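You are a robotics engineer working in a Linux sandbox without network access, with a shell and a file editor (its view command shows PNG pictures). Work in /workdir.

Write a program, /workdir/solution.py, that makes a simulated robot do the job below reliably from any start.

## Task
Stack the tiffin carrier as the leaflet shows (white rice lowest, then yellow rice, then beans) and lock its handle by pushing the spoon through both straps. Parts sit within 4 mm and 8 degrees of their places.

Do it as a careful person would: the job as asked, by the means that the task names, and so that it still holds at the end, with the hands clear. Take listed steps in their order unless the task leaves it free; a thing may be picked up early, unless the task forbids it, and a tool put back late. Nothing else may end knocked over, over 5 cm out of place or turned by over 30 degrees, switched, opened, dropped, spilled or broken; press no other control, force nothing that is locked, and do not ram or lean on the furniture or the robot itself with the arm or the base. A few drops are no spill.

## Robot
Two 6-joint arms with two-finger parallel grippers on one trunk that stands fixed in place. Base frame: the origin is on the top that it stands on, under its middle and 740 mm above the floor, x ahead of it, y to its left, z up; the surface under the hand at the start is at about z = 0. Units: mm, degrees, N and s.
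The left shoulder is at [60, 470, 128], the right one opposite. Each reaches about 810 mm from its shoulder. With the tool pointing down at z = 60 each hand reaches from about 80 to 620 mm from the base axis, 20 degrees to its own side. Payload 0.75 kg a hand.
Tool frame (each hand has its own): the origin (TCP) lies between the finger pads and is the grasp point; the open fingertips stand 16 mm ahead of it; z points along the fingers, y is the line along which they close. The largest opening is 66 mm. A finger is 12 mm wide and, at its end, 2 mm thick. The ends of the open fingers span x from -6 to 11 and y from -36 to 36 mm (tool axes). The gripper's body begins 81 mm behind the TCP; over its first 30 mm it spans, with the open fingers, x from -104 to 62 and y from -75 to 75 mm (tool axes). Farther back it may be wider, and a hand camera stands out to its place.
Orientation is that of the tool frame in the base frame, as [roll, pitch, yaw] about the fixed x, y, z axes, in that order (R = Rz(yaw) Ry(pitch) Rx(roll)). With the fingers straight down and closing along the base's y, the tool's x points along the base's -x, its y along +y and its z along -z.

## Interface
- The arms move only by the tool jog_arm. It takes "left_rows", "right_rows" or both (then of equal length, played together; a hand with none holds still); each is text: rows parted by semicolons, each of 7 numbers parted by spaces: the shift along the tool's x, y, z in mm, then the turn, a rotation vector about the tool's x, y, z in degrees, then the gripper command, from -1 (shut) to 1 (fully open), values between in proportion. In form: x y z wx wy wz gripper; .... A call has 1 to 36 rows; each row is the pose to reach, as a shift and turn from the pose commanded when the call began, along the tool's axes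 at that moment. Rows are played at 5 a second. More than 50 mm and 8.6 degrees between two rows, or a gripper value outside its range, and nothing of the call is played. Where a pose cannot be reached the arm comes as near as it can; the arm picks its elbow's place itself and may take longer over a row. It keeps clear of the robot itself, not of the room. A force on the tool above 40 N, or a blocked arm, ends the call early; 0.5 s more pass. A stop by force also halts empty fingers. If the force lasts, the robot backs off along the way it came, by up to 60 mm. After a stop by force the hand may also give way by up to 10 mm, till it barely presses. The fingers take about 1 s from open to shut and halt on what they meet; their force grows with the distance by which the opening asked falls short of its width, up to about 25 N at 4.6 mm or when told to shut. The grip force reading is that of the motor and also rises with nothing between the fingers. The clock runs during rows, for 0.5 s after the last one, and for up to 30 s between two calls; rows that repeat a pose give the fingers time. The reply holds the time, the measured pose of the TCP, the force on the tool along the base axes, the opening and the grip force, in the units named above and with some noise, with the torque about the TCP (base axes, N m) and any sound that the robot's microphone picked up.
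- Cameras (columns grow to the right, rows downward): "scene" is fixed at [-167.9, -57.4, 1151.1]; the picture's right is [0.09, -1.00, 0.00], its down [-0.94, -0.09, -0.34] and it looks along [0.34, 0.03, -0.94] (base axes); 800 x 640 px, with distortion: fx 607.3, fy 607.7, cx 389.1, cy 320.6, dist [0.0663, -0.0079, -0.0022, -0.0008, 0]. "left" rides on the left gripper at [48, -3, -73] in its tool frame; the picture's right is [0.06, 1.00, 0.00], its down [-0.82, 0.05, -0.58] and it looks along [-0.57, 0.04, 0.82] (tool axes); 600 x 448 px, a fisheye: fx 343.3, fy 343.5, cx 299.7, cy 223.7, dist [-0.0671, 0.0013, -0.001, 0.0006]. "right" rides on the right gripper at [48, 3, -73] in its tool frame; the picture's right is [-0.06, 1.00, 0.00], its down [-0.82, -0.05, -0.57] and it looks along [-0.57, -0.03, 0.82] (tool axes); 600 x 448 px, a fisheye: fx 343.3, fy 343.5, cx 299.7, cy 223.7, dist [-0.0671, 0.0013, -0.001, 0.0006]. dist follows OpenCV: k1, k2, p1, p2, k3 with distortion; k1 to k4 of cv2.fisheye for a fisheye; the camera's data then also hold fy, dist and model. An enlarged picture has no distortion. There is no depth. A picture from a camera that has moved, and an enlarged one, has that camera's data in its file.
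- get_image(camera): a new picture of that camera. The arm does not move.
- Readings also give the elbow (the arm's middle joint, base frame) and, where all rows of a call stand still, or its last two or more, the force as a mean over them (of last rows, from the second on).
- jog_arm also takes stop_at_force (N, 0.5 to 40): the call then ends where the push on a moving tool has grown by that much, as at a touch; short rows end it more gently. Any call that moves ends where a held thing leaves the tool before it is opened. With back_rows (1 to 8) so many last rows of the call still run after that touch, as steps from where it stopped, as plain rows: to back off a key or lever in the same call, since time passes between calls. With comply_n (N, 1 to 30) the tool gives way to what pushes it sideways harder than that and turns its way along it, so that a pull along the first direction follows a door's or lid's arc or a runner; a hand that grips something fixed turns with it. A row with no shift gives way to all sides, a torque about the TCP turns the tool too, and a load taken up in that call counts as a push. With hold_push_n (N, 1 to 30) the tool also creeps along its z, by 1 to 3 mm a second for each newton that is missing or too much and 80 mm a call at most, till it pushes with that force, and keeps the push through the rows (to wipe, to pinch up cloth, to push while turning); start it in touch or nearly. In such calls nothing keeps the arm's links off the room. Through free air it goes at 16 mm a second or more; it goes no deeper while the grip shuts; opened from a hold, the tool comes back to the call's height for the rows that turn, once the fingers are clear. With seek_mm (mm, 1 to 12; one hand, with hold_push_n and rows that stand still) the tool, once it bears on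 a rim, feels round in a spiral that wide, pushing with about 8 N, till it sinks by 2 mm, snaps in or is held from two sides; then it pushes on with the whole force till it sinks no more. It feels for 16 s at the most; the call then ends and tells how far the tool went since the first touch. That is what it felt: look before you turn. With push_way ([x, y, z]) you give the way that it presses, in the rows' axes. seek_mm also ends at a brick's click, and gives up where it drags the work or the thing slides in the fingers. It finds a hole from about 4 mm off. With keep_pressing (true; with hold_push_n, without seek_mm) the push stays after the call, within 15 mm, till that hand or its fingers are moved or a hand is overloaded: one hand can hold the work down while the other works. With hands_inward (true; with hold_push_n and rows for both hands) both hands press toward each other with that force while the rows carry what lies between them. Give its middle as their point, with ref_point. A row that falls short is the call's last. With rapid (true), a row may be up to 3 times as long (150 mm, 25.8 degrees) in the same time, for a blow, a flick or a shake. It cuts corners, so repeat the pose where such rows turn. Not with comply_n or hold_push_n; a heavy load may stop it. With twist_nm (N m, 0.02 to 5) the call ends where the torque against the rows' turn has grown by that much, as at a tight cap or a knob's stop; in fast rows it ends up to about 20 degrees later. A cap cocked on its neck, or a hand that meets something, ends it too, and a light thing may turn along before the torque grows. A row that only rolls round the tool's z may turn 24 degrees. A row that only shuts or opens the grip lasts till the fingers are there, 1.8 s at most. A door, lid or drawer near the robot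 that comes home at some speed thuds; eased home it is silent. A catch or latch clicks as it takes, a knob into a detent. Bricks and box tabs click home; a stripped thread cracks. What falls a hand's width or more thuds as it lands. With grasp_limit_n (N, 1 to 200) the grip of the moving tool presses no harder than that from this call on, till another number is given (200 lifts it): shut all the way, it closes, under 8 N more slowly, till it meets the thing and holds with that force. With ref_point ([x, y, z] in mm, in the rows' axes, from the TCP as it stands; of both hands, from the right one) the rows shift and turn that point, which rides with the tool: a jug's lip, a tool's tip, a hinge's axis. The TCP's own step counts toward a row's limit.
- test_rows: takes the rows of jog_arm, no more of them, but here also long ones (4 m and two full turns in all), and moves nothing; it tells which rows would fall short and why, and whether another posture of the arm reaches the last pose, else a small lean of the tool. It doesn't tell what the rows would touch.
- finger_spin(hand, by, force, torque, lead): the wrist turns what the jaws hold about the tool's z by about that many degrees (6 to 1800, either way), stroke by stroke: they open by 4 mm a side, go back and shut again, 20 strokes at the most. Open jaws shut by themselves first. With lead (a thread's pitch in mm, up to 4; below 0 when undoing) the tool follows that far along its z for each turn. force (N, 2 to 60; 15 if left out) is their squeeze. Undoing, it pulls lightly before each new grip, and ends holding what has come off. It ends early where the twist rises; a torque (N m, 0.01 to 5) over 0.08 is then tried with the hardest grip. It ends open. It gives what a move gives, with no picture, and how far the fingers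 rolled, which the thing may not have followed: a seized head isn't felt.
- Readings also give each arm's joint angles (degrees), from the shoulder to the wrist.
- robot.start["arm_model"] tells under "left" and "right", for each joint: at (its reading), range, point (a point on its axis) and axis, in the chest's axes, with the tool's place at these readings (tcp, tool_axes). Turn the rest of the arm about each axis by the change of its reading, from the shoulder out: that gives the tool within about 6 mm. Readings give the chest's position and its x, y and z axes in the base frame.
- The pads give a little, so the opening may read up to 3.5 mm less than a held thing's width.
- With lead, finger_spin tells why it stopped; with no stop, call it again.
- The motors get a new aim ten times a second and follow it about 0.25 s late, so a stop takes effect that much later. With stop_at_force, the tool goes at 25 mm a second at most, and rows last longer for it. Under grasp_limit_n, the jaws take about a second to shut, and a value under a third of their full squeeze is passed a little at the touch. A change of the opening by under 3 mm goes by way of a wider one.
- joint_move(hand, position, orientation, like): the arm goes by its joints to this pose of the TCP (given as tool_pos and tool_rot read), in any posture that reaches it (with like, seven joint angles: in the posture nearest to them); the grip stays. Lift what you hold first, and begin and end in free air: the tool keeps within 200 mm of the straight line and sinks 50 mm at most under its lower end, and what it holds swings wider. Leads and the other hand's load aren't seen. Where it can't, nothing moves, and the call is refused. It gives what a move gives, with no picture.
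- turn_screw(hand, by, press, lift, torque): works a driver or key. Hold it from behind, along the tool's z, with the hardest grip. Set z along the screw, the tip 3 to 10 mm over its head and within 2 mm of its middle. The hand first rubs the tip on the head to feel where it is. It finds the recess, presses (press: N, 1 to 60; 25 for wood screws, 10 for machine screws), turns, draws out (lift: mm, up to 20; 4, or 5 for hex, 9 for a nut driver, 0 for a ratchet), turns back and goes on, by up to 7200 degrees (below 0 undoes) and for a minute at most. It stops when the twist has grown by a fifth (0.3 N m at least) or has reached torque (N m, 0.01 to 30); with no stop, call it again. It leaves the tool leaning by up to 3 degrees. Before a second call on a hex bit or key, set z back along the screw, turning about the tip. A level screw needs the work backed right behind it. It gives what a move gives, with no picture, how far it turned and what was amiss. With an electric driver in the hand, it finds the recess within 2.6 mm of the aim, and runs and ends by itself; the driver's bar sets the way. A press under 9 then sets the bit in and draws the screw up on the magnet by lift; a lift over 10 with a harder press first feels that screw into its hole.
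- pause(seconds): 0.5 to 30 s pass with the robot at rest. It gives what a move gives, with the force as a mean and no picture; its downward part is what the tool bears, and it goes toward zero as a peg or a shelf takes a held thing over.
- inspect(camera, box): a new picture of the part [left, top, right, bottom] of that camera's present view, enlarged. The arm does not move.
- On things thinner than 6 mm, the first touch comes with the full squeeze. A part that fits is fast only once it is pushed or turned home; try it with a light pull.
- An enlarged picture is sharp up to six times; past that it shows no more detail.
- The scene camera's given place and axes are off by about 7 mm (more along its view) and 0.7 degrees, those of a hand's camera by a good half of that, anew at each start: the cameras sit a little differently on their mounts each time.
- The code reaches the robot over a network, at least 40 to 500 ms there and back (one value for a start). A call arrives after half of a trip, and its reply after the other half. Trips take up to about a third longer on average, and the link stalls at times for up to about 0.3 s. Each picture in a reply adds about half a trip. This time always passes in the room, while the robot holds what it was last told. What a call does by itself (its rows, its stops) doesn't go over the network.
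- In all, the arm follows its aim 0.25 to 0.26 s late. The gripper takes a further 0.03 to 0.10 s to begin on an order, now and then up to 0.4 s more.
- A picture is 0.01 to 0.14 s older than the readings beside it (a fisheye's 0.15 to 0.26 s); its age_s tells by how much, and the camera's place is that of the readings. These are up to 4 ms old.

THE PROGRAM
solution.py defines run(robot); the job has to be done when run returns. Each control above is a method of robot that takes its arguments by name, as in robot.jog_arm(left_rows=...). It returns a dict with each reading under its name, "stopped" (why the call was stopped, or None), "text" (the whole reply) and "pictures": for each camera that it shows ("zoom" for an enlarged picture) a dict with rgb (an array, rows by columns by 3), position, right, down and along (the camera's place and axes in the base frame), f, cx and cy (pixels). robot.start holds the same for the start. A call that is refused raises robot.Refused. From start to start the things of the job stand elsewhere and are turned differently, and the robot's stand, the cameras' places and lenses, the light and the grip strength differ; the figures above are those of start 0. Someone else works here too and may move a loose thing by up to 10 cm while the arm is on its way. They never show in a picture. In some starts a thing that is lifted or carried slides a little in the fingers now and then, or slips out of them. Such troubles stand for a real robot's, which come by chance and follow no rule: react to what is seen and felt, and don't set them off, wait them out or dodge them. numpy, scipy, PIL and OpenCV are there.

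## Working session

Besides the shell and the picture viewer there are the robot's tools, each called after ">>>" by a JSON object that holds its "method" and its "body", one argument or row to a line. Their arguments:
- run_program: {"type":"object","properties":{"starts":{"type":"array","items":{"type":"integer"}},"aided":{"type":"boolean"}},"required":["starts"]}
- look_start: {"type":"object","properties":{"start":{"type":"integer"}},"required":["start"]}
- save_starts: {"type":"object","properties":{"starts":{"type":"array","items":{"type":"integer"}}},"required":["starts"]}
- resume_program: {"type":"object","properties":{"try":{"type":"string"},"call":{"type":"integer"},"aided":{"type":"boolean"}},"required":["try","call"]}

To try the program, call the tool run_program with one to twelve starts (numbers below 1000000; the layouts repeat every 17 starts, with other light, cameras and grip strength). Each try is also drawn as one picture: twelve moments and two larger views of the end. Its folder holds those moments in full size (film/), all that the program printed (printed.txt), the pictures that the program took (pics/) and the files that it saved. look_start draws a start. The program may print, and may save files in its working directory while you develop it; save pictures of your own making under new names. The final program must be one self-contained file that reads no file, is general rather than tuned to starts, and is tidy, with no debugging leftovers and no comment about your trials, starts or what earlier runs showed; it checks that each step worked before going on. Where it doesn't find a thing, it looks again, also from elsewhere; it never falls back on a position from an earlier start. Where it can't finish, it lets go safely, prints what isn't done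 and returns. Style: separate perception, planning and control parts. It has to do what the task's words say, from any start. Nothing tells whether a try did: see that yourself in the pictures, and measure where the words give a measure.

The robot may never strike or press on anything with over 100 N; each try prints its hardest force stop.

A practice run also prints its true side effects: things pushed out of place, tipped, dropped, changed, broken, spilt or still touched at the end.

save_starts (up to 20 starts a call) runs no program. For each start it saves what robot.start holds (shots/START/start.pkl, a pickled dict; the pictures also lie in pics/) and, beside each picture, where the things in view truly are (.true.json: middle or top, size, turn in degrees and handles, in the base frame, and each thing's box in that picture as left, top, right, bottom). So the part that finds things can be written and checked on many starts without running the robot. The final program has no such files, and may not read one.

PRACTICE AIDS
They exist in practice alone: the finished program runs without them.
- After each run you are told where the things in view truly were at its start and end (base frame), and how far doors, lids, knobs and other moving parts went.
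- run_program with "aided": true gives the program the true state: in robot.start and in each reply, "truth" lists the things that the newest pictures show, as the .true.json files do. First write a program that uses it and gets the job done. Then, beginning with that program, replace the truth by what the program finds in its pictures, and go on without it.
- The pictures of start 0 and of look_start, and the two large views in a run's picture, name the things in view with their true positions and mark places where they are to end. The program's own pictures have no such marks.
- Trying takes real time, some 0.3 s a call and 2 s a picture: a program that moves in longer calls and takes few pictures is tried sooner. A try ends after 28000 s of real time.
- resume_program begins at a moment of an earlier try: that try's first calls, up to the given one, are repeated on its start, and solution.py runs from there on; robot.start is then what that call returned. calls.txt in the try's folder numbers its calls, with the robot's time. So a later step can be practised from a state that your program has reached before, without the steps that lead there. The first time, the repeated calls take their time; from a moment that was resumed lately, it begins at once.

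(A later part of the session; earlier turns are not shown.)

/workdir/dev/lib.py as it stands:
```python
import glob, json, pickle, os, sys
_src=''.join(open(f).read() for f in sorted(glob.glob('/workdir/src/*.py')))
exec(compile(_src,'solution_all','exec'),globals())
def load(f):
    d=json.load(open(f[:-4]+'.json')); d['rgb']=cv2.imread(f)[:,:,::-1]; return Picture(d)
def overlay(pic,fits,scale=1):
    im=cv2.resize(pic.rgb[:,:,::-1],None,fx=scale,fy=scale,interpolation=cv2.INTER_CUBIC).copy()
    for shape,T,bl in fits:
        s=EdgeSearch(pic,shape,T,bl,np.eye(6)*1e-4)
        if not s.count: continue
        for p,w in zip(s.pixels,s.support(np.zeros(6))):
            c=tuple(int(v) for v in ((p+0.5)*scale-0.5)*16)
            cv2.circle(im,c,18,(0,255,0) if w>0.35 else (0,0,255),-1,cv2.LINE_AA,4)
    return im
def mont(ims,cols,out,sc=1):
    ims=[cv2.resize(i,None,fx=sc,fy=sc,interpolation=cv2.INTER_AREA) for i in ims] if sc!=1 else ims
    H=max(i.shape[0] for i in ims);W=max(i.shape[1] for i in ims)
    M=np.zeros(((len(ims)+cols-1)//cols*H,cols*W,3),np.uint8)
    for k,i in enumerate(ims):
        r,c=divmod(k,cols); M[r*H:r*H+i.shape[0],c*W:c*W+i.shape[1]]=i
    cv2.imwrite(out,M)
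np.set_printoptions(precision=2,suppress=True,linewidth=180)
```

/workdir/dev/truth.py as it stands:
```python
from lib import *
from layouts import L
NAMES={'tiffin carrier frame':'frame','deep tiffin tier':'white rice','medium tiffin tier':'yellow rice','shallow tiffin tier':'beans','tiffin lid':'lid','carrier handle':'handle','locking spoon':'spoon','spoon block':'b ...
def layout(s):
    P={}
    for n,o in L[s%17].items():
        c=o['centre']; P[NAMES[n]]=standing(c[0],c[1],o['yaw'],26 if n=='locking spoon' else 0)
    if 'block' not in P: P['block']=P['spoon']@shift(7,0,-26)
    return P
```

```bash
cd /workdir && cat src/70_arm.py src/75_bench.py; cat dev/suffix.py; cat build.sh
```

```text
# ----------------------------------------------------------------------------
# Control: moving an arm
# ----------------------------------------------------------------------------

class Arm:
    """Moves one arm to true poses, allowing for its sag, friction and reading errors."""

    SLACK = np.array([0.23, 0.5, 0.28, 0.14, 0.12, 0.22])    # how far a joint trails its command
    JITTER = np.array([0.1, 0.2, 0.15, 0.1, 0.1, 0.15])      # how unsure a small move of a joint is
    PRESS = 11.0                                             # more upward force than friction feigns

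    def __init__(self, robot, room, hand):
        self.robot, self.room, self.hand = robot, room, hand
        self.jaws = 1.0
        self.sag, self.bare_sag, self.slack = np.zeros(6), np.zeros(6), np.zeros(6)
        self.hangs_free, self.presses = False, False
        self._resume(robot.start)

    def _resume(self, reply):
        """Make the commanded pose known again by commanding the present one."""
        hand = self.hand
        self.command = read_pose(reply, hand)
        with contextlib.suppress(self.robot.Refused):
            self.room.read_reply(self.robot.joint_move(
                hand=hand, position=reply[hand + "_tool_pos"], orientation=reply[hand + "_tool_rot"],
                like=reply[hand + "_joint angles"]))

    @property
    def load(self):
        return next((name for name, hand in self.room.holder.items() if hand == self.hand), None)

    def _play(self, commands, **options):
        steps = (to_step(inverse(self.command) @ T) for T in commands)
        rows = ";".join(" ".join(f"{v:.3f}" for v in (*step, self.jaws)) for step in steps)
        try:
            reply = self.robot.jog_arm(**{self.hand + "_rows": rows}, **options)
        except self.robot.Refused as refusal:
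            self.hangs_free = False
            raise Trouble(f"a move of the {self.hand} arm was refused: {refusal}") from refusal
        self.command = commands[-1]
        self.room.read_reply(reply)
        self.presses = reply[self.hand + "_wrist_force"][2] > self.PRESS
        self.hangs_free &= not (self.presses or reply["stopped"])
        if reply["stopped"]:
            self._resume(reply)
            raise Trouble(f"the {self.hand} arm was stopped: {reply['stopped']}")

    def follow(self, path, touching=False, **options):
        """Go through true joint angles, one set a row."""
        room, hand = self.room, self.hand
        if self.hangs_free:
            self.sag = joints(hand, self.command) - room.q[hand] - self.slack
            if not self.load:
                self.bare_sag = self.sag
        last, commands = room.joints(hand), []
        error = last - room.q[hand]
        for q in path:
            self.slack = np.clip(self.slack + 10 * (q - last), -self.SLACK, self.SLACK)
            commands.append(tool_pose(hand, q - error + self.sag + self.slack))
            last = q
        self.hangs_free = not touching
        self._play(commands + commands[-1:], **options)

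    def unload(self):
        """From now on, do not make up for the weight of what is held."""
        self.sag, self.hangs_free = self.bare_sag, False

    def slide(self, goal, pace=8.0, touching=False, **options):
        """Go straight to a tool pose, by `pace` mm a row."""
        start = self.room.tool(self.hand)
        step = to_step(inverse(start) @ goal)
        count = min(int(max(norm(step[:3]), 4 * norm(step[3:])) / pace) + 1, 34)
        path = [joints(self.hand, start @ from_step(step * t)) for t in np.arange(1, count + 1) / count]
        if min(map(joint_margin, path)) < min(joint_margin(path[0]) - 2, -9):
            raise Trouble(f"the {self.hand} arm does not reach")
        self.follow(path, touching, **options)

    def ease(self):
        """Stop pressing on what is below the hand."""
        if self.presses:
            self.slide(shift(0, 0, 0.5) @ self.room.tool(self.hand), touching=True)

    def lift(self, height, pace):
        """Go straight up by so much, or as far as the arm gets."""
        tool = self.room.tool(self.hand)
        least = min(joint_margin(self.room.joints(self.hand)), 0) - 4
        for up in np.arange(height, 0, -5):
            if joint_margin(joints(self.hand, shift(0, 0, up) @ tool)) > least:
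                return self.slide(shift(0, 0, up) @ tool, pace)

    def nudge(self, point, step, tolerance):
        """Shift a frame that rides with the tool by a small step, with the joints that do it most surely."""
        q = self.room.joints(self.hand)
        rates = carry_step(inverse(point)) @ joint_steps(self.hand, q) / tolerance[:, None]
        wanted, unsure = step / tolerance, np.square(rates * self.JITTER).sum(0)
        options = []
        for used in itertools.product((0, 1), repeat=6):
            change = np.linalg.solve((rates * used).T @ (rates * used) + 0.02 * np.eye(6), (rates * used).T @ wanted)
            options.append((norm(rates @ change - wanted) ** 2 + unsure @ used, change))
        change = min(options[1:], key=lambda option: option[0])[1]
        count = int(np.abs(change * JOINT_LEVERS).max() / 8) + 2
        self.follow([q + change * t for t in np.arange(1, count + 1) / count])

    def travel(self, goal, obstacles):
        """Go to a tool pose by a free route."""
        room, hand = self.room, self.hand
        held = (SHAPES[self.load], room.poses[self.load]) if self.load else None
        planner = RoutePlanner(hand, room.opening[hand], obstacles, held)
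        pace = 26 if held else 38
        for stop in planner.route(room.joints(hand), joints(hand, goal)):
            start = room.joints(hand)
            shares = np.linspace(0, 1, 41)
            tools = [tool_pose(hand, planner.between(start, stop, share)) for share in shares]
            steps = np.array([to_step(inverse(a) @ b) for a, b in zip(tools, tools[1:])])
            effort = np.r_[0, np.cumsum(np.maximum(np.linalg.norm(steps[:, :3], axis=1),
                                                   5.5 * np.linalg.norm(steps[:, 3:], axis=1)))]
            pieces = int(effort[-1] / (17 * pace)) + 1
            count = int(1.57 * effort[-1] / pieces / pace) + 2
            eased = (1 - np.cos(np.pi * np.arange(1, count + 1) / count)) / 2
            for piece in range(pieces):
                along = np.interp((piece + eased) / pieces * effort[-1], effort, shares)
                self.follow([planner.between(start, stop, share) for share in along])

    def set_jaws(self, opening):
        """Open to a width, or shut for a width of 0, and return the width reached."""
        self.jaws, self.hangs_free = opening / 33 - 1, False
        self._play([self.command] * 4)
        return self.room.opening[self.hand]


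# ----------------------------------------------------------------------------
# Control: getting about and looking round
# ----------------------------------------------------------------------------

SURVEY_ROUNDS = [(230, 290, -15, (0, 25, 50, 75, 100)), (300, 300, 0, (-15, 12, 37, 62, 87)),
                 (170, 280, -25, (110, 85, 60, 35, 10, -15))]


def hovering(hand, bearing, radius=230.0, height=290.0, lean=0.0):
    """Tool pose at a bearing from the shoulder, counted toward the other arm."""
    yaw = bearing if hand == "right" else -bearing
    return grasp(SHOULDERS[hand] * [1, 1, 0] + apply(turn(Z, yaw), (radius, 0, height)), yaw, lean)


class Bench:
    """The two arms and their eyes."""

    def __init__(self, robot):
        self.room = Room(robot.start)
        self.eyes = Eyes(robot, self.room)
        self.finder = Finder(self.room, self.eyes)
        self.arms = {hand: Arm(robot, self.room, hand) for hand in HANDS}

    def free_hands(self):
        return [hand for hand in HANDS if not self.arms[hand].load]

    def go(self, hand, T, opening=66, insist=True):
        """Bring a hand to a pose. If need be, the other arm makes way for it."""
        arm = self.arms[hand]
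        if not arm.load:
            arm.jaws = opening / 33 - 1
        try:
            arm.travel(T, self.room.things(but=[arm.load]) + self.room.arm(other(hand)))
        except NoWay:
            if not (insist and self.park(other(hand), insist=False)):
                raise
            self.go(hand, T, opening, insist=False)

    def park(self, hand, insist=True):
        """Send a free hand home, and tell whether it had to move."""
        home = hovering(hand, 0)
        away = hand in self.free_hands() and norm(self.room.tool(hand)[:3, 3] - home[:3, 3]) > 40
        if away:
            self.go(hand, home, insist=insist)
        return away

    def look_from(self, hand, options, points, blockers=(), obstacles=()):
        """Bring a hand to the best of some (cost, tool pose) for seeing the points."""
        room = self.room
        obstacles = [*obstacles, *room.things(), *room.arm(other(hand))]
        blockers = [*blockers, *room.arm(other(hand))]
        for _ in range(4):
            T = best_viewpoint(hand, room.mount[hand], self.eyes.lens[hand], options, points, blockers, obstacles)
            with contextlib.suppress(NoWay):
                return self.go(hand, T)
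            options = [option for option in options if norm(option[1][:3, 3] - T[:3, 3]) > 120]
        raise NoWay(f"the {hand} hand finds no way to a place to look from")

    def survey(self, wanted):
        """Look over the whole table, from one round of places after another, till all are found."""
        for radius, height, lean, bearings in SURVEY_ROUNDS:
            for hand in self.free_hands():
                for bearing in bearings:
                    if not wanted:
                        return
                    with contextlib.suppress(Trouble):
                        self.park(other(hand))
                        self.go(hand, hovering(hand, bearing, radius, height, lean))
                        self.finder.scan(hand, wanted)
            if "leaflet" in wanted and self.finder.place_leaflet():
                wanted.remove("leaflet")
        if wanted - {"leaflet"}:
            raise Trouble("not found: " + ", ".join(sorted(wanted)))

    def search(self, name):
        """Find a thing afresh: first round where it was, then everywhere."""
        wanted, place = {name}, self.room.pose(name)[:3, 3] * [1, 1, 0]
        for hand in sorted(self.free_hands(), key=lambda hand: norm(self.room.tool(hand)[:3, 3] - place)):
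            if wanted:
                with contextlib.suppress(Trouble):
                    self.park(other(hand))
                    options = [(cost - 3 * way[2], T) for cost, T, way in viewpoints(hand, place, (400, 470), (45, 60, 75, 85))
                               if T[2, 3] > STRAP_TOP + 70]
                    self.look_from(hand, options, place + np.r_[ring(150, 0), ring(70, 50)])
                    self.finder.scan(hand, wanted)
        self.survey(wanted)




# ======== development only ========
import pickle, time as _time, traceback
np.set_printoptions(precision=1, suppress=True, linewidth=200)
_NAMES={'tiffin carrier frame':'frame','deep tiffin tier':'white rice','medium tiffin tier':'yellow rice','shallow tiffin tier':'beans','tiffin lid':'lid','carrier handle':'handle','locking spoon':'spoon','spoon block':'block','leaflet':'leaflet'}
_S=dict(n=0,t=0,truth={},fresh={},file=None,fits=[],moves=[],job=None)
def log(*a):
    if _S['file'] is None: _S['file']=open('log.txt','w')
    print(f"[{_S['n']:3d} {_S['t']:5.0f}]",*a,file=_S['file'],flush=True)
class _Spy:
    def __init__(s,robot):
        s._r=robot; s.start=robot.start; s.Refused=robot.Refused; s._note(robot.start)
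    def _note(s,r):
        _S['t']=r.get('time',_S['t'])
        if r.get('truth') is not None:
            tr=r['truth']; tr=tr if isinstance(tr,list) else sum(tr.values(),[])
            _S['fresh']={_NAMES.get(o['name'],o['name']):o for o in tr}; _S['truth'].update(_S['fresh'])
    def __getattr__(s,k):
        f=getattr(s._r,k)
        def g(**kw):
            r=f(**kw); _S['n']+=1; s._note(r); _S['last']=r
            if r.get('stopped'): log('STOPPED',r['text'][:600])
            elif 'sound' in r and r['sound']: log('SOUND',r['sound'])
            return r
        return g
def _wrap(cls,name,before=None,after=None):
    f=getattr(cls,name)
    def g(self,*a,**k):
        x=before(self,*a,**k) if before else None
        r=f(self,*a,**k)
        if after: after(self,r,x,*a,**k)
        return r
    setattr(cls,name,g)
def _overlay(pic,fit,ok):
    if not hasattr(pic,'im'): pic.im=pic.rgb[:,:,::-1].copy()
    if fit.count:
        px=pic.project(apply(fit.T,fit.points))
        for p,w in zip(px,fit.support):
            cv2.circle(pic.im,tuple(int(v) for v in p*16),14,((0,255,0) if ok else (255,255,0)) if w>0.35 else (0,0,255),-1,cv2.LINE_AA,4)
    cv2.putText(pic.im,str(_S['n']),(4,16),0,0.55,(0,255,255),1)
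    cv2.imwrite(f"ov_{_S['n']:03d}.jpg",pic.im,[1,88])
def _fit_after(self,fit,x,hand,name,picture,spread):
    room=self; guess=inverse(room.camera(hand))@room.pose(name); d=to_step(inverse(guess)@fit.T)
    if room is not _S['job'].room:
        _S.setdefault('trials',[]).append((fit.quality,name,fit,picture))
        if not _S.get('ident'): log(f'   wide {hand[0]} {name:11s} q{fit.quality:.2f} n{fit.count:3d} d{d}'); _S['trials']=[]
        return
    log(f"   fit {hand[0]} {name:11s} q{fit.quality:.2f} n{fit.count:3d} d{d} sd{np.sqrt(np.diag(spread))}")
    _overlay(picture,fit,fit.quality>=Eyes.GOOD_FIT)
    _S['fits'].append(dict(n=_S['n'],hand=hand,name=name,guess=guess,T=fit.T,q=fit.quality,count=fit.count,info=fit.information,spread=spread,
        cam=room.camera(hand),read=dict(room.q),poses={n:room.pose(n) for n in room.poses},holder=dict(room.holder),joints={h:room.joints(h) for h in HANDS},opening=dict(room.opening),truth=_S['fresh']))
_wrap(Room,'fit',after=_fit_after)
def _follow_after(self,r,x,path,touching=False,**k):
    room=self.room; want=path[-1]-x; got=room.joints(self.hand)-x
    e=to_step(inverse(pose(None,tool_pose(self.hand,path[-1])[:3,3]))@pose(None,room.tool(self.hand)[:3,3]))[:3]
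    L=_S['last']
    with np.printoptions(precision=2):
        log(f" move {self.hand[0]} {len(path):2d} want{want} miss{got-want} xyz{e.round(1)} sag{self.sag} F{np.round(L[self.hand+'_wrist_force'])} w{L[self.hand+'_grip_width']}")
    _S['moves'].append(dict(n=_S['n'],hand=self.hand,want=want,got=got,q=room.q[self.hand],sag=self.sag,slack=self.slack,load=self.load,touching=touching,last=path[-1]-(path[-2] if len(path)>1 else x)))
_wrap(Arm,'follow',before=lambda s,*a,**k:s.room.joints(s.hand),after=_follow_after)
_wrap(Arm,'set_jaws',after=lambda s,r,x,o:log(' jaws',s.hand,o,'->',r))
def _true_rel(name):
    a,b=_S['truth'].get('frame'),_S['fresh'].get(name)
    if not a or not b: return ''
    F=standing(a['centre'][0],a['centre'][1],a['yaw'])
    return f"true c{apply(inverse(F),b['centre'])} yaw{wrap(b['yaw']-a['yaw'],180):.0f} tilt{b['tilt']}"
def _watch_after(self,r,x,own=True):
    part=self.part; T=self.in_carrier(); c=(part.shape.low+part.shape.high)/2*[0,0,1]
    e=Rotation.from_matrix(T[:3,:3]).as_euler('xyz',degrees=True); e[2]=wrap(e[2],180)
    F=self.room.pose('frame'); f=_S['truth'].get('frame')
    log(f"  WATCH {part.name} est c{apply(T,c)} rpy{e} z{T[2,3]:.1f} "+(f"tip{self.tip()} " if part is SPOON and self.home is not None else '')+f"{_true_rel(part.name)} F{F[:2,3]}"+(f"{f['centre'][:2]}t{f['tilt']}" if f else ''))
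_wrap(Handling,'watch',after=_watch_after)
_wrap(Handling,'in_place',after=lambda s,r,x:(_watch_after(s,r,x),log('== in_place',s.name,r)))
for _c,_ns in ((Handling,('pick','insert','set_down','release','post_watcher','steer','recover','withdraw','close_on','line_up')),(Bench,('park','search')),(Threading,('seat',)),(Locking,('pierce','mount_ledge','advance','seat'))):
    for _n in _ns: _wrap(_c,_n,before=lambda s,*a,_n=_n,**k:log('==',_n,getattr(s,'name',''),*[v for v in a if isinstance(v,(str,float))]))
_wrap(GripPlanner,'next_transfer',after=lambda s,r,x,*a:log('== plan',s.part.name,r[0].hand,f'cost {r[0].cost:.1f} tilt {180-tilt_of(r[0].grip):.0f} at',apply(r[0].grip,FINGERTIP),'last',r[1],r[0].target.pose[:3,3]))
_wrap(Bench,'__init__',after=lambda s,r,x,robot:_S.update(job=s))
_wrap(Trouble,'__init__',after=lambda s,r,x,*a:log('== TROUBLE',*a))
def _truth_pose(name):
    o=_S['truth'][name]; c=o['centre']
    return standing(c[0],c[1],o['yaw'],c[2]+3 if name=='spoon' else 0)
def _identify_after(self,r,x,hand,rivals,*a):
    tr=_S.pop('trials',[]); out=''; _S['ident']=False
    for n in {t[1] for t in tr}:
        q=sorted([t for t in tr if t[1]==n],key=lambda t:-t[0]); out+=f" {n}: n{q[0][2].count} "+' '.join(f'{t[0]:.2f}' for t in q[:4])
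    log('== identify',r,rivals[0][1][:2,3],out)
    if tr: t=max(tr,key=lambda t:t[0]); _overlay(t[3],t[2],r)
_wrap(Finder,'identify',before=lambda *a:_S.update(ident=True),after=_identify_after)
def _leaf_after(self,r,x):
    room=self.room
    log('== leaflet',sorted(round(float(m[0]),2) for m in LEAFLET_MARKS.matches(room,self.views,0.5)))
    log('== found',{n:[round(float(v),1) for v in (*room.pose(n)[:3,3],heading(room.pose(n)[:3,0]))] for n in room.poses})
    log('== offsets',room.offset)
    if _STOP=='survey': raise Trouble('survey only')
_wrap(Finder,'place_leaflet',after=_leaf_after)
_wrap(Finder,'beans_show',after=lambda s,r,x,h:log('== beans_show',r))
_STOP=None
_run=run
def run(robot):
    t0=_time.time()
    try: _run(_Spy(robot))
    except Exception: print(traceback.format_exc()[-900:]); log(traceback.format_exc())
    pickle.dump((_S['fits'],_S['moves']),open('log.pkl','wb'))
    print(f"calls {_S['n']} sim {_S['t']:.0f}s real {_time.time()-t0:.0f}s")
#!/bin/sh
cd /workdir; cat src/*.py > solution.py; [ "$1" = final ] || cat dev/suffix.py >> solution.py; python3 -c "import ast;ast.parse(open('solution.py').read())"; wc -l solution.py
```

```bash
cd /workdir && ls && ls tries 2>/dev/null | tail -30; cat /tmp/sp2.py; cat /tmp/ed.py; cat dev/t_spoon.py; cat dev/mont.py
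```

```text
build.sh
dev
pics
runs
shots
solution.py
src
src_017
start0
import sys,glob,pickle,re
sys.path.insert(0,'dev'); 
from lib import *
np.set_printoptions(precision=1,suppress=True,linewidth=200)
for d in sorted(glob.glob('runs/018_*')):
    fits,moves=pickle.load(open(d+'/log.pkl','rb'))
    out=[]
    for l in open(d+'/log.txt'):
        m=re.match(r'\[\s*(\d+).*jaws (\w+) 0 -> ([\d.]+)',l)
        if m:
            n,h,w=int(m[1]),m[2],float(m[3])
            f=[f for f in fits if f['n']<n and f['hand']==h][-1]
            if f['name']!='spoon': continue
            tool=tool_pose(h,f['joints'][h]); g=inverse(f['cam']@f['T'])@tool
            out.append(f"{n}:{apply(g,FINGERTIP)} w{w} z{(f['cam']@f['T'])[2,3]:.0f}")
    print(d[5:],' | '.join(out))
def sub(p,a,b):
    p='/workdir/src/'+p if '/' not in p else p
    s=open(p).read(); assert s.count(a)==1,(p,a,s.count(a)); open(p,'w').write(s.replace(a,b))
from truth import *
import time
np.set_printoptions(precision=0,suppress=True,linewidth=200)
def desc(t):
    a=joints(t.hand,t.source.pose@t.grip); tl=t.target.tools(t.grip); qs=np.array([joints(t.hand,T) for T in tl])
    g=t.grip; roll=to_step(inverse(t.target.pose)@t.target.way[0])[3]
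    return f"{t.hand[0]} c{t.cost:.1f} x{apply(g,FINGERTIP)[0]:.0f} cam{heading(g[:3,0]):.0f} lean{np.degrees(np.arctan2(g[0,2],-g[2,2])):.0f} roll{roll:.0f} m{joint_margin(a):.0f}/{min(map(joint_margin,qs)):.0f} q3 {qs[:,2].min():.0f}"
for s in map(int,sys.argv[1:]):
    P=layout(s); part=SPOON; t0=time.time()
    for p in PARTS[:-1]: P[p.name]=P['frame']@shift(0,0,p.seat)
    ob=[(SHAPES[n],T) for n,T in P.items() if n not in('spoon','block')]+[(STAND,np.eye(4))]
    gp=GripPlanner(part,ob); tg=carrier_sites(part,P['frame'])
    try:
        t,last=gp.next_transfer(table_sites(part,P['spoon']),tg); txt=desc(t)
        if not last:
            txt='RELAY '+txt+str(t.target.pose[:2,3]); t=gp.direct(table_sites(part,t.target.pose),tg); txt+=' then '+desc(t)
        T=t.target.tools(t.grip)[0]
        txt+=' clear open %.0f shut %.0f'%tuple(clearance(arm_bodies(t.hand,joints(t.hand,T),o),ob) for o in (48,8))
    except Trouble as e: txt=str(e)
    print(s,f'{time.time()-t0:.0f}s',txt,flush=True)
import cv2,sys,numpy as np
out=sys.argv[1]; cols=int(sys.argv[2]); sc=float(sys.argv[3])
ims=[cv2.imread(f) for f in sys.argv[4:]]
ims=[cv2.resize(i,None,fx=sc,fy=sc,interpolation=cv2.INTER_AREA if sc<1 else cv2.INTER_CUBIC) for i in ims]
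H=max(i.shape[0] for i in ims);W=max(i.shape[1] for i in ims)
rows=(len(ims)+cols-1)//cols
M=np.zeros((rows*H,cols*W,3),np.uint8)
for k,(i,f) in enumerate(zip(ims,sys.argv[4:])):
    r,c=divmod(k,cols); M[r*H:r*H+i.shape[0],c*W:c*W+i.shape[1]]=i
    cv2.putText(M,f.split('/')[-1][:-4],(c*W+3,r*H+12),0,0.45,(0,255,255),1)
cv2.imwrite(out,M)
```

```bash
cd /workdir && ls runs | tail -14; python3 /tmp/sp2.py; grep -n "==" runs/018_start16/log.txt | awk -F'[][]' '{print}' | sed -n '/spoon/,$p' | head -90 | cut -c1-200
```

```text
017_start31
017_start48
018_start16
018_start31
018_start38
018_start39
018_start42
018_start43
018_start44
018_start46
018_start47
018_start48
018_start51
018_start52
018_start16 292:[40.9 -0.  -4.1] w7.0 z28 | 348:[76.   0.4 -1.9] w10.9 z171 | 372:[80.  -0.7 -7.8] w13.1 z171
018_start31 295:[42.   0.1 -3.7] w7.0 z26 | 318:[40.3  2.  -4.9] w7.2 z4 | 396:[79.3 -0.9 -3.9] w27.0 z169
018_start38 305:[40.6  0.  -4.2] w6.6 z26 | 368:[78.8 -0.7 -0.9] w27.2 z171
018_start39 344:[42.   0.1 -5. ] w7.0 z27 | 397:[80.4 -1.3 -6.9] w27.4 z171
018_start42 286:[39.8  0.2 -3.1] w6.9 z28 | 348:[78.9 -1.6 -1.4] w0.0 z171 | 362:[77.2  1.2 -5.3] w27.1 z170
018_start43 318:[40.1 -1.  -3.3] w6.8 z27 | 372:[79.6  0.3 -2.9] w27.2 z171
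018_start44 289:[40.9  0.6 -4.4] w6.8 z28 | 351:[79.2 -0.7 -3.1] w26.9 z171
018_start46 275:[39.8 -1.7 -5.2] w6.8 z27 | 330:[77.5  0.7 -4.6] w27.3 z171
018_start47 380:[42.5  0.7 -4. ] w7.1 z27 | 401:[40.7 -0.9 -5. ] w7.0 z6 | 461:[78.9  0.2 -2.2] w0.0 z171 | 475:[74.5 -0.6 -4.8] w27.4 z173
018_start48 418:[42.8 -0.3 -3.5] w7.0 z28 | 439:[41.6 -0.9 -5.8] w6.8 z4 | 532:[42.7 -0.7 -6.1] w7.1 z6 | 556:[41.8 -2.1 -5.8] w7.3 z4 | 618:[80.5 -1.  -4.7] w27.5 z171
018_start51 333:[42.1  0.3 -3.6] w6.8 z27 | 388:[78.   1.4 -2. ] w4.9 z171 | 405:[78.2 -0.  -7.5] w27.1 z171
018_start52 313:[42.1  0.1 -6.2] w6.9 z26 | 332:[43.3 -1.6 -5.2] w6.8 z6 | 390:[80.6 -0.4 -3.2] w27.1 z171
15:[ 17    27] == identify spoon [ 290. -190.]  spoon: n145 0.66
16:[ 18    27] == identify beans [240.  -5.]  beans: n223 0.83 0.83 0.73 0.69
18:[ 19    27] == park  right
21:[ 22    45] == park  right
23:[ 24    49] == park  left
26:[ 28    59] == identify white rice [ 400. -435.]  white rice: n413 0.73 0.73 0.57 0.56
27:[ 28    59] == park  left
30:[ 31    66] == park  left
33:[ 34    70] == park  left
36:[ 37    75] == park  left
38:[ 39    79] == leaflet [0.99]
39:[ 39    79] == found {'yellow rice': [322.3, 443.4, 0.1, 71.7], 'handle': [160.2, 168.4, -0.0, 32.6], 'frame': [404.6, -2.2, -0.1, 68.6], 'lid': [406.0, -186.2, 0.0, 0.0], 'spoon': [291.4, -192.9, 
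40:[ 39    79] == offsets {'left': array([ 0.3, -0.2,  0.4,  0.1, -0.3, -0.3]), 'right': array([-1.5, -0.8,  0.6,  4.4, -1.7, -4. ])}
41:[ 39    79] == plan white rice right cost 3.4 tilt 0 at [ 0.  51.1 46. ] last False [ 120. -200.    0.]
42:[ 39    79] == pick white rice
43:[ 39    79] == park  left
48:[ 43   110] == close_on white rice
52:[ 46   116] == withdraw white rice
55:[ 48   120] == set_down white rice
61:[ 53   136] == release white rice 75.0
65:[ 56   143] == plan white rice left cost 5.4 tilt 32 at [41.3 30.  47.6] last True [404.2  -2.2   2.9]
66:[ 56   143] == pick white rice
67:[ 56   143] == park  right
74:[ 62   185] == close_on white rice
78:[ 65   192] == withdraw white rice
82:[ 67   195] == insert white rice
83:[ 67   195] == line_up white rice
84:[ 67   195] == post_watcher white rice
95:[ 74   221] == steer white rice
112:[ 79   231] == steer white rice
136:[ 87   244] == steer white rice
159:[ 94   255] == steer white rice
175:[ 98   259] == seat white rice
177:[ 99   264] == steer white rice
197:[104   268] == release white rice 24.0
209:[108   276] == in_place white rice True
211:[109   283] == plan yellow rice left cost 4.1 tilt 24 at [44.3 25.5 39.2] last True [404.3  -0.2  57. ]
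212:[109   283] == pick yellow rice
213:[109   283] == park  right
220:[115   304] == close_on yellow rice
224:[118   310] == withdraw yellow rice
227:[120   313] == insert yellow rice
228:[120   313] == line_up yellow rice
229:[120   313] == post_watcher yellow rice
244:[128   343] == steer yellow rice
270:[135   356] == steer yellow rice
308:[145   371] == steer yellow rice
325:[149   375] == seat yellow rice
327:[150   379] == steer yellow rice
350:[155   384] == release yellow rice 24.0
364:[159   391] == in_place yellow rice True
366:[160   397] == plan beans left cost 1.5 tilt 16 at [-15.8  48.6  30.8] last True [403.3   1.3 103. ]
367:[160   397] == pick beans
368:[160   397] == park  right
375:[166   418] == close_on beans
379:[169   424] == withdraw beans
382:[171   427] == insert beans
383:[171   427] == line_up beans
384:[171   427] == post_watcher beans
395:[177   446] == steer beans
413:[182   455] == steer beans
439:[189   463] == seat beans
441:[190   468] == steer beans
466:[195   473] == release beans 24.0
480:[199   481] == in_place beans True
482:[200   485] == plan lid right cost 4.7 tilt 24 at [ 0.7  0.  14.5] last True [404.9  -0.8 140.8]
483:[200   485] == pick lid
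484:[200   485] == park  left
490:[205   518] == close_on lid
494:[208   524] == withdraw lid
497:[210   527] == insert lid
498:[210   527] == line_up lid
499:[210   527] == post_watcher lid
512:[216   548] == steer lid
529:[221   556] == steer lid
558:[228   564] == seat lid
560:[229   568] == steer lid
584:[234   573] == release lid 24.0
597:[239   580] == beans_show False
599:[239   580] == in_place lid True
601:[240   585] == plan handle left cost 1.7 tilt 29 at [-3.7 -2.3 42.4] last True [405.1   0.2 165.3]
602:[240   585] == pick handle
603:[240   585] == park  right
610:[246   602] == close_on handle
614:[249   608] == withdraw handle
617:[251   611] == insert handle
618:[251   611] == line_up handle
619:[251   611] == post_watcher handle
632:[257   629] == steer handle
662:[264   640] == steer handle
```

```bash
cd /workdir && awk -F'[][]' '{split($2,a," "); if (a[1]>=336 && a[1]<=380) print}' runs/018_start16/log.txt | cut -c1-230
```

```text
[336   766]  move r  3 want[ 1.43  0.    0.   -3.06 -0.99  1.37] miss[ 0.03  0.02  0.09 -0.17 -0.12  0.09] xyz[ 0.3 -0.1 -0.6] sag[ 0.08 -0.86 -0.88 -0.02  0.11  0.18] F[-3. -4. -2.] w7.0
[337   766]    fit l handle      q0.67 n357 d[ 0.   0.  -0.  -0.   0.  -0.1] sd[0.5 0.4 0.6 0.2 0.2 0.2]
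[337   766]    fit l frame       q0.59 n190 d[-0.  -0.   0.   0.   0.   0.1] sd[0.5 0.5 0.3 0.1 0.1 0.2]
[337   766]    wide l frame       q0.59 n192 d[-0.1  0.1  0.  -0.   0.   0.5]
[337   766]    fit l spoon       q0.55 n126 d[-0.3  0.3  0.5  0.1  0.  -0. ] sd[1.2 2.  1.6 0.6 0.5 0.4]
[337   766]    wide l spoon       q0.56 n126 d[-0.4  0.4  0.6  0.6 -0.1 -0.1]
[338   766]    fit r spoon       q0.69 n126 d[-0.   0.  -0.2  0.  -0.1  0. ] sd[0.5 0.2 0.5 0.5 0.3 0.2]
[338   766]    fit r frame       q0.52 n 67 d[ 0.5 -0.1  0.5  0.  -0.1  0. ] sd[1.3 2.4 1.  0.4 0.2 0.4]
[338   766]    wide r frame       q0.53 n 67 d[ 1.1 -0.2  0.4 -0.  -0.2  0. ]
[338   766]    fit r handle      q0.64 n 77 d[-0.  -0.1  0.1  0.1  0.  -0. ] sd[0.7 0.3 0.5 0.3 0.2 0.2]
[338   766]    wide r handle      q0.65 n 77 d[-0.1 -0.1  0.1  0.1  0.  -0.1]
[338   766]   WATCH spoon est c[-48.4   0.1 168.9] rpy[ 3.2  0.4 -0.1] z171.9 tip[-51.1  -0.1   0.6] true c[ 48.8  -0.8 168. ] yaw0 tilt1 F[405.8   0.3][401.0, -5.0]t0
[339   770]  move r  5 want[-0.88  3.91 -6.19  3.09  3.75 -0.8 ] miss[-0.05 -0.1   0.38  0.22 -0.12 -0.05] xyz[-0.8 -0.6 -1.2] sag[-0.03 -0.9  -0.82  0.15  0.16  0.07] F[-5. -8. -4.] w7.0
[340   770]    fit l handle      q0.68 n357 d[ 0.   0.  -0.1  0.   0.  -0.1] sd[0.6 0.4 0.5 0.2 0.1 0.2]
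[340   770]    fit l frame       q0.57 n181 d[-0.  -0.   0.   0.   0.   0.1] sd[0.5 0.5 0.3 0.1 0.1 0.2]
[340   770]    wide l frame       q0.57 n184 d[-0.1  0.2  0.   0.   0.   0.5]
[340   770]    fit l spoon       q0.00 n  0 d[-0.1 -0.8 -2.4 -0.2 -0.1  0. ] sd[1.6 2.5 2.8 0.6 0.6 0.5]
[340   770]    wide l spoon       q0.00 n  0 d[ 0.1 -0.9 -4.6 -0.1 -0.   0. ]
[341   770]    fit r spoon       q0.72 n 81 d[-0.   0.1 -0.2  0.  -0.1  0.1] sd[0.6 0.2 0.5 0.5 0.5 0.2]
[341   770]    fit r frame       q0.45 n 28 d[ 0.  -0.1  0.  -0.  -0.   0. ] sd[2.8 3.3 3.  0.4 0.5 0.5]
[341   770]    wide r frame       q0.45 n 28 d[ 0.1 -0.1  0.  -0.  -0.   0. ]
[341   770]    fit r handle      q0.68 n 71 d[-0.4 -0.2  0.3 -0.1 -0.  -0.1] sd[1.7 2.7 3.  0.4 0.5 0.5]
[341   770]   WATCH spoon est c[-35.8   1.2 167.9] rpy[-0.3 -0.2  0.1] z170.9 tip[-63.8  -1.3  -1.4] true c[ 36.2  -1.5 167. ] yaw0 tilt3 F[405.8   0.2][401.0, -5.0]t0
[341   770] == seat spoon
[341   770] == release spoon 24.0
[342   775]  jaws right 48 -> 48.3
[343   777]  move r  5 want[-0.3  -0.67 -3.44 -0.    4.12  0.13] miss[-0.16  0.59  0.55  0.4   0.1  -0.19] xyz[-0.7 -0.9 -8.3] sag[-0.23 -0.62 -0.38  0.3   0.09 -0.42] F[ 0.  0. -4.] w48.3
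[344   777]    fit l frame       q0.59 n180 d[-0.1  0.   0.   0.   0.   0. ] sd[0.7 0.6 0.6 0.2 0.1 0.2]
[344   777]    wide l frame       q0.58 n181 d[-0.2  0.2  0.  -0.   0.   0.4]
[344   777]    fit l handle      q0.67 n355 d[-0.1 -0.  -0.  -0.  -0.5 -0.2] sd[0.2 0.3 0.3 0.1 0.1 0.2]
[344   777]    wide l handle      q0.67 n355 d[-0.1 -0.1 -0.   0.  -0.6 -0.2]
[344   777]    fit l spoon       q0.45 n 63 d[-0.9 -0.3 -2.1  0.2  1.2 -0.3] sd[1.5 1.1 1.7 1.6 1.6 1.5]
[344   777]    wide l spoon       q0.52 n124 d[ 0.2  0.1 -0.   1.7  1.7 -0.7]
[345   777]    fit r frame       q0.52 n 75 d[ 0.9  0.3  0.   0.  -0.1  0. ] sd[4.3 5.  4.2 0.6 0.7 0.7]
[345   777]    wide r frame       q0.53 n 74 d[ 1.1  0.2 -0.4 -0.  -0.   0.1]
[345   777]    fit r handle      q0.72 n271 d[ 0.4 -0.  -0.4 -0.1 -0.4  0.1] sd[1.4 0.7 1.3 0.5 0.3 0.6]
[345   777]    fit r spoon       q0.79 n 45 d[-0.   0.3 -0.1  0.   0.   0.1] sd[0.9 1.1 0.7 1.4 0.6 1.5]
[345   777]   WATCH spoon est c[-34.8   1.2 165.8] rpy[-0.1  0.9 -0.2] z168.8 tip[-64.7  -0.9  -1.6] true c[ 36.2  -1.5 167. ] yaw0 tilt2 F[405.6   0.1][401.0, -5.0]t0
[345   777] == in_place spoon False
[345   777] == close_on spoon
[346   782]  move r  5 want[ -1.07  -8.48  17.03   0.07 -10.71  -2.02] miss[-0.08 -0.03 -0.32 -0.04 -0.   -0.21] xyz[1.4 0.3 2.1] sag[-0.1  -1.24 -0.65 -0.11 -0.11 -0.21] F[5. 8. 2.] w48.3
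[347   782]    fit r spoon       q0.74 n183 d[ 1.6 -0.2  1.8 -0.  -0.1  0.1] sd[2.3 3.3 3.7 1.5 0.7 0.7]
[348   785]  jaws right 0 -> 10.9
[348   785] == seat spoon
[348   785] == advance spoon -86.5
[349   787] STOPPED time: 787.0
right_tool_pos: [370.4, -107.3, 183.0]
[350   788] == TROUBLE the right arm was stopped: stopped in row 4 (right hand): the held thing left the tool; the commanded pose is now the measured one
[350   788] == recover spoon
[350   788] == release spoon 24.0
[351   791]  jaws right 48 -> 47.8
[352   793]  move r  5 want[-0.33 -1.09 -2.86 -0.03  3.97  0.1 ] miss[-0.02 -0.09  0.12 -0.34  0.07  0.05] xyz[ 0.5 -1.4 -0.1] sag[-0.1  -1.24 -0.65 -0.11 -0.11 -0.21] F[-1.  0. -4.] w47.9
[353   795]  move r  2 want[ 0.    0.1  -3.02 -0.05  2.9   0.3 ] miss[-0.06 -0.05  0.12  0.08 -0.14 -0.34] xyz[ 0.2 -0.1 -0.1] sag[-0.08 -1.16 -0.76  0.23 -0.17 -0.27] F[-5. -5. -3.] w47.9
[354   795] == identify spoon [396.2 -26. ]  spoon: n131 0.55 0.55 0.40 0.12
[355   795]    fit l frame       q0.42 n209 d[-0.9  0.   0.5  0.1 -0.1  0. ] sd[0.8 0.6 0.7 0.2 0.1 0.2]
[355   795]    wide l frame       q0.49 n207 d[-1.7  1.2  0.3 -0.   0.1 -3.7]
[355   795]    fit l handle      q0.33 n362 d[-0.9  0.3  0.2 -0.  -0.1 -0.2] sd[0.6 0.4 0.7 0.1 0.1 0.2]
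[355   795]    wide l handle      q0.63 n363 d[-1.7  1.1  0.2 -0.1 -0.5 -5. ]
[355   795]    fit l spoon       q0.47 n100 d[-0.   0.3  0.2 -0.1 -0.1 -0.1] sd[5.1 5.1 0.3 1.  0.2 5.8]
[355   795]    wide l spoon       q0.48 n 97 d[-0.   0.5  0.2 -0.6 -0.1 -0.2]
[356   795]    fit r frame       q0.50 n104 d[ 1.2 -0.4 -1.  -0.1 -0.1  0.6] sd[6.5 7.5 6.7 0.9 1.  1.1]
[356   795]    wide r frame       q0.53 n102 d[ 0.2  0.4 -2.2  0.1  0.4  0.6]
[356   795]    fit r handle      q0.71 n335 d[ 0.3  0.4 -0.8  0.4 -0.  -0.8] sd[1.7 0.4 1.3 0.7 0.4 0.3]
[356   795]    fit r spoon       q0.75 n 24 d[-0.   2.  -0.   0.  -0.1 -6.2] sd[5.1 5.  0.6 0.9 0.3 5.7]
[356   795]   WATCH spoon est c[-25.4  -4.4 165.3] rpy[-17.2   3.    4.9] z168.2 tip[-73.6  -3.2   1.4] true c[ 36.2  -1.3 167. ] yaw-2 tilt2 F[404.9   0.2][399.0, -6.0]t0
[356   795] == in_place spoon False
[356   795] == plan spoon right cost 5.5 tilt 16 at [77.5  0.  -6.3] last True [397.8 -12.6 172.3]
[356   795] == pick spoon
[356   795] == park  left
[357   833]  move l 20 want[ 71.59 -13.98 -15.41 -48.02  65.96  63.85] miss[ 0.04 -1.11  0.23  0.07  0.23  0.28] xyz[-4.7  0.4  3.3] sag[ 0.2  -1.2  -0.59  0.12 -0.04  0.27] F[-0. -0. -4.] w65.7
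[358   836]  move r  5 want[-10.11  -1.6    2.37  18.69   2.46  -9.76] miss[ 0.34 -0.02 -0.1  -0.29 -0.11  0.36] xyz[-0.9  1.5  0.4] sag[ 0.26 -1.25 -0.31 -0.   -0.3   0.04] F[4. 5. 2.] w47.9
[359   836]    fit r spoon       q0.28 n 63 d[ 0.3  1.1 -1.   0.  -0.1 -6.2] sd[5.6 6.3 5.6 1.8 2.1 5.8]
[359   836]    wide r spoon       q0.35 n 93 d[  6.6 -10.   -3.   -0.1   0.1  -3.4]
[360   838]  move r  1 want[ 0.  0.  0. -0. -0.  0.] miss[-0.05 -0.03  0.16  0.03 -0.11 -0.09] xyz[ 0.2 -0.3 -0.6] sag[-0.09 -1.2  -0.11  0.25 -0.4  -0.29] F[4. 4. 2.] w47.9
[360   838] == TROUBLE the spoon is not where it was
[360   838] == recover spoon
[361   840]  move r  2 want[ 0.    0.27 -3.26 -0.07  2.73  1.23] miss[ 0.04 -0.22  0.73 -0.05 -0.47 -0.29] xyz[-0.7 -0.4 -2.2] sag[-0.04 -1.16 -0.27  0.23 -0.29 -0.21] F[-5. -4. -3.] w47.9
[361   840] == identify None [397. -26.] 
[362   840] == identify spoon [397. -26.]  spoon: n140 0.58 0.55 0.52 0.19
[363   840]    fit r frame       q0.47 n144 d[ 3.5 -3.1  2.5 -0.3 -0.3  0.1] sd[3.9 4.3 3.7 0.6 0.6 0.7]
[363   840]    wide r frame       q0.47 n144 d[ 3.5 -2.6  2.4 -0.1 -0.3  0.1]
[363   840]    fit r handle      q0.67 n347 d[-1.5 -0.2  1.1 -0.  -0.1 -0.5] sd[1.3 0.5 0.9 0.4 0.2 0.2]
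[363   840]    fit r spoon       q0.55 n 86 d[-0.3 -0.3  0.5 -0.8  1.   0.1] sd[0.9 0.4 2.8 4.2 3.  0.3]
[363   840]    wide r spoon       q0.60 n 80 d[ 0.1 -0.5 -3.6 -0.1 -2.8  0.1]
[363   840]   WATCH spoon est c[-29.6   2.2 166.3] rpy[-20.2   9.9  -4.6] z169.0 true c[ 36.2  -1.3 167. ] yaw-2 tilt2 F[405.7   0.2][399.0, -6.0]t0
[363   840] == in_place spoon False
[363   840] == plan spoon right cost 6.1 tilt 4 at [79.4 -0.  -6.5] last True [398.6 -12.4 172.4]
[363   840] == pick spoon
[363   840] == park  left
[364   874]  move r  4 want[  3.7    8.84 -10.87  -3.16  10.7   11.21] miss[-0.08 -0.04 -0.12  0.05  0.2  -0.12] xyz[ 0.1 -0.7  1. ] sag[-0.06 -0.97 -0.83  0.27  0.07  0.12] F[-7. -7. -3.] w47.9
[365   874]    fit r spoon       q0.55 n168 d[ 2.5  0.6  0.4 -0.  -3.   0.5] sd[2.7 3.7 5.4 4.  2.2 0.7]
[365   874]    wide r spoon       q0.52 n181 d[ 2.7  0.6  1.5 -0.1 -2.3  0.6]
[366   878]  move r  6 want[ 2.15  1.49  5.4  -1.24 -4.41 -0.76] miss[-0.14  0.02 -0.17  0.17 -0.23  0.11] xyz[1.5 0.6 0.9] sag[-0.02 -0.97 -0.61  0.23 -0.16  0.29] F[-0. -1.  2.] w47.9
[367   878]    fit r spoon       q0.51 n173 d[ 0.8  0.5  0.8  0.1 -1.3  0. ] sd[1.7 2.6 3.2 3.2 1.6 0.5]
[367   878]    wide r spoon       q0.51 n173 d[ 0.9  0.5  0.9  0.1 -1.4  0. ]
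[367   878] == close_on spoon
[368   881]  move r  4 want[ 1.27  0.61  3.74 -0.63 -2.91 -0.45] miss[ 0.03 -0.24  0.38 -0.25 -0.22 -0.12] xyz[-0.2 -1.  -0.3] sag[ 0.07 -1.05 -0.29  0.09  0.02  0.12] F[-0. -2.  1.] w47.9
[369   881]    fit r spoon       q0.55 n156 d[ 0.3  0.6  0.9  0.2 -0.3 -0.1] sd[1.4 2.3 2.6 2.7 0.7 0.4]
[369   881]    wide r spoon       q0.58 n135 d[ 0.5  0.3 -1.9  0.1 -0.3 -0.3]
[370   883]  move r  2 want[ 0.    0.   -0.4  -0.26  0.22  0.34] miss[ 0.02  0.16 -0.04  0.08  0.36  0.36] xyz[-1.  -0.4 -0.9] sag[-0.05 -0.93 -0.58  0.35  0.18  0.23] F[-6. -7. -2.] w47.9
[371   883]    fit r spoon       q0.59 n125 d[ 0.2 -0.1  0.4  0.1 -0.2 -0. ] sd[1.1 1.  1.5 2.3 0.4 0.3]
[371   883]    wide r spoon       q0.60 n124 d[ 0.3 -0.1  0.4  0.1 -0.2 -0. ]
[372   886]  jaws right 0 -> 13.1
[372   886] == withdraw spoon
[373   889]  move r  7 want[-1.09 -6.02 10.14 -0.05 -3.53 -2.38] miss[ 0.14  0.15 -0.41  0.5  -0.16  0.41] xyz[-0.3  3.5  1.4] sag[-0.05 -0.93 -0.58  0.35  0.18  0.23] F[8. 8. 2.] w12.1
[374   892]  move r  7 want[-1.38 -5.61  9.22 -0.52 -2.6  -2.67] miss[ 0.12 -0.32  0.11  0.32 -0.25 -0.19] xyz[-1.2  1.5  2.1] sag[-0.22 -1.09 -0.15 -0.17  0.39 -0.23] F[7. 9. 3.] w11.0
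[375   894]  move r  7 want[-1.53 -4.8   7.77 -0.36 -1.91 -2.04] miss[ 0.18 -0.1  -0.23 -0.01  0.28  0.08] xyz[-0.9  0.8  1.9] sag[-0.35 -0.78 -0.25 -0.52  0.69 -0.08] F[ 6. 10.  2.] w11.0
[376   897]  move r  7 want[-1.8  -4.8   7.41 -0.05 -1.92 -2.34] miss[ 0.09  0.01 -0.01 -0.04  0.04 -0.19] xyz[-0.4  0.2 -0. ] sag[-0.53 -0.69 -0.01 -0.52  0.44 -0.18] F[5. 8. 1.] w10.4
[377   900]  move r  7 want[-1.97 -4.77  6.62 -0.09 -1.2  -2.15] miss[-0.17 -0.05  0.02 -0.03  0.07 -0.11] xyz[ 0.5 -0.9  0.2] sag[-0.63 -0.71  0.01 -0.5   0.42 -0.02] F[5. 8. 2.] w10.4
[378   900]    fit r spoon       q0.40 n182 d[ 0.   0.5 -0.4  0.8 -0.4  5.5] sd[1.3 1.2 2.1 2.5 1.6 1.5]
[378   900]    wide r spoon       q0.46 n183 d[-0.6 -3.8 -7.5  0.5 -3.   5.3]
[378   900] == TROUBLE the spoon is not held as it should be
[378   900] == recover spoon
[378   900] == withdraw spoon
[378   900] == set_down spoon
[379   904]  move r 12 want[  7.26   0.71  14.5  -22.13 -18.98  -9.19] miss[-0.09 -2.46 -1.01  0.59  0.13 -1.27] xyz[ 4.9  6.4 17.6] sag[-0.51 -0.65  0.01 -0.55  0.33  0.01] F[-3. -4. 24.] w8.6
[380   904]    fit r spoon       q0.20 n231 d[ 0.1 -1.5 -0.2 -0.1 -0.6  0.5] sd[1.3 1.2 2.1 2.5 1.6 1.5]
[380   904]    wide r spoon       q0.43 n153 d[ 0.3 -5.2 -4.7  0.3 -4.6  5.3]
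```

```bash
cd /workdir && grep -h "TROUBLE" runs/01[678]_*/log.txt | sed 's/^\[[^]]*\] == TROUBLE //' | sed 's/stopped in row [0-9]*//' | cut -c1-110 | sort | uniq -c | sort -rn | head -40; grep -n "TROUBLE\|== plan" runs/018_start48/log.txt | cut -c1-170 | head -30
```

```text
     21 the left arm does not reach
     13 the left arm finds no free way
     10 not found: spoon
     10 no grip takes the lid to the carrier
      8 the left arm was stopped:  (left hand): the held thing left the tool; the commanded pose is now the measured o
      7 the fingers missed the spoon
      7 no grip takes the spoon to the carrier
      5 the right arm was stopped:  (right hand): the held thing left the tool; the commanded pose is now the measured
      4 the white rice is not where it was
      4 the spoon could not be brought into the carrier
      3 the yellow rice is not where it was
      3 the spoon and the frame are not both to be seen
      2 the spoon is not where it was
      2 the spoon is not held as it should be
      2 the beans is not where it was
      1 the yellow rice is not held as it should be
      1 the white rice is not held as it should be
      1 the white rice does not go over the straps
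      1 the white rice and the frame are not both to be seen
      1 the right arm was stopped:  (right hand): the force on the tool passed its limit at 47 N (the readings are fro
      1 the right arm was stopped:  (right hand): the force on the tool passed its limit at 46 N (the readings are fro
      1 the right arm was stopped:  (right hand): the force on the tool passed its limit at 44 N (the readings are fro
      1 the right arm was stopped:  (right hand): the force on the tool passed its limit at 40 N (the readings are fro
      1 the lid is not where it was
      1 the lid is not held as it should be
      1 the lid could not be brought into the carrier
      1 the left hand cannot put the spoon down as it holds it
      1 the handle is not where it was
71:[ 66    93] == plan white rice left cost 0.7 tilt 0 at [-5.3 50.8 46. ] last True [295.3  74.    3. ]
289:[148   201] == TROUBLE the white rice does not go over the straps
305:[158   225] == plan white rice left cost 0.6 tilt 0 at [ 0.  51.1 46. ] last True [289.5  77.7   2.3]
328:[173   264] == TROUBLE the left arm finds no free way
427:[211   340] == plan yellow rice left cost 0.2 tilt 0 at [ 0.  51.1 38. ] last True [283.6  78.9  56.1]
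555:[254   424] == plan beans left cost 0.0 tilt 0 at [ 0.  51.1 30. ] last True [281.3  76.5 102.1]
684:[301   498] == plan lid right cost 2.1 tilt 0 at [ 0.  0. 16.] last False [170. -50.   0.]
711:[321   573] == plan lid left cost 2.1 tilt 0 at [ 0.  0. 16.] last True [277.4  77.6 140.5]
819:[362   637] == plan handle left cost 0.1 tilt 8 at [ 1.3  0.  41.4] last True [276.6  76.8 164.8]
954:[408   696] == plan spoon right cost 7.4 tilt 4 at [42.2 -0.  -4.5] last False [170.  -50.    4.8]
982:[429   763] == plan spoon left cost 7.7 tilt 8 at [42.5  0.  -4.5] last True [263.   77.4 171.9]
1266:[508   898] == TROUBLE the spoon and the frame are not both to be seen
1284:[521   934] == plan spoon right cost 3.6 tilt 8 at [41.5  0.  -4.5] last False [220.  -50.    4.8]
1314:[544  1010] == plan spoon left cost 3.6 tilt 8 at [41.5  0.  -4.5] last True [259.9  80.  171.5]
```

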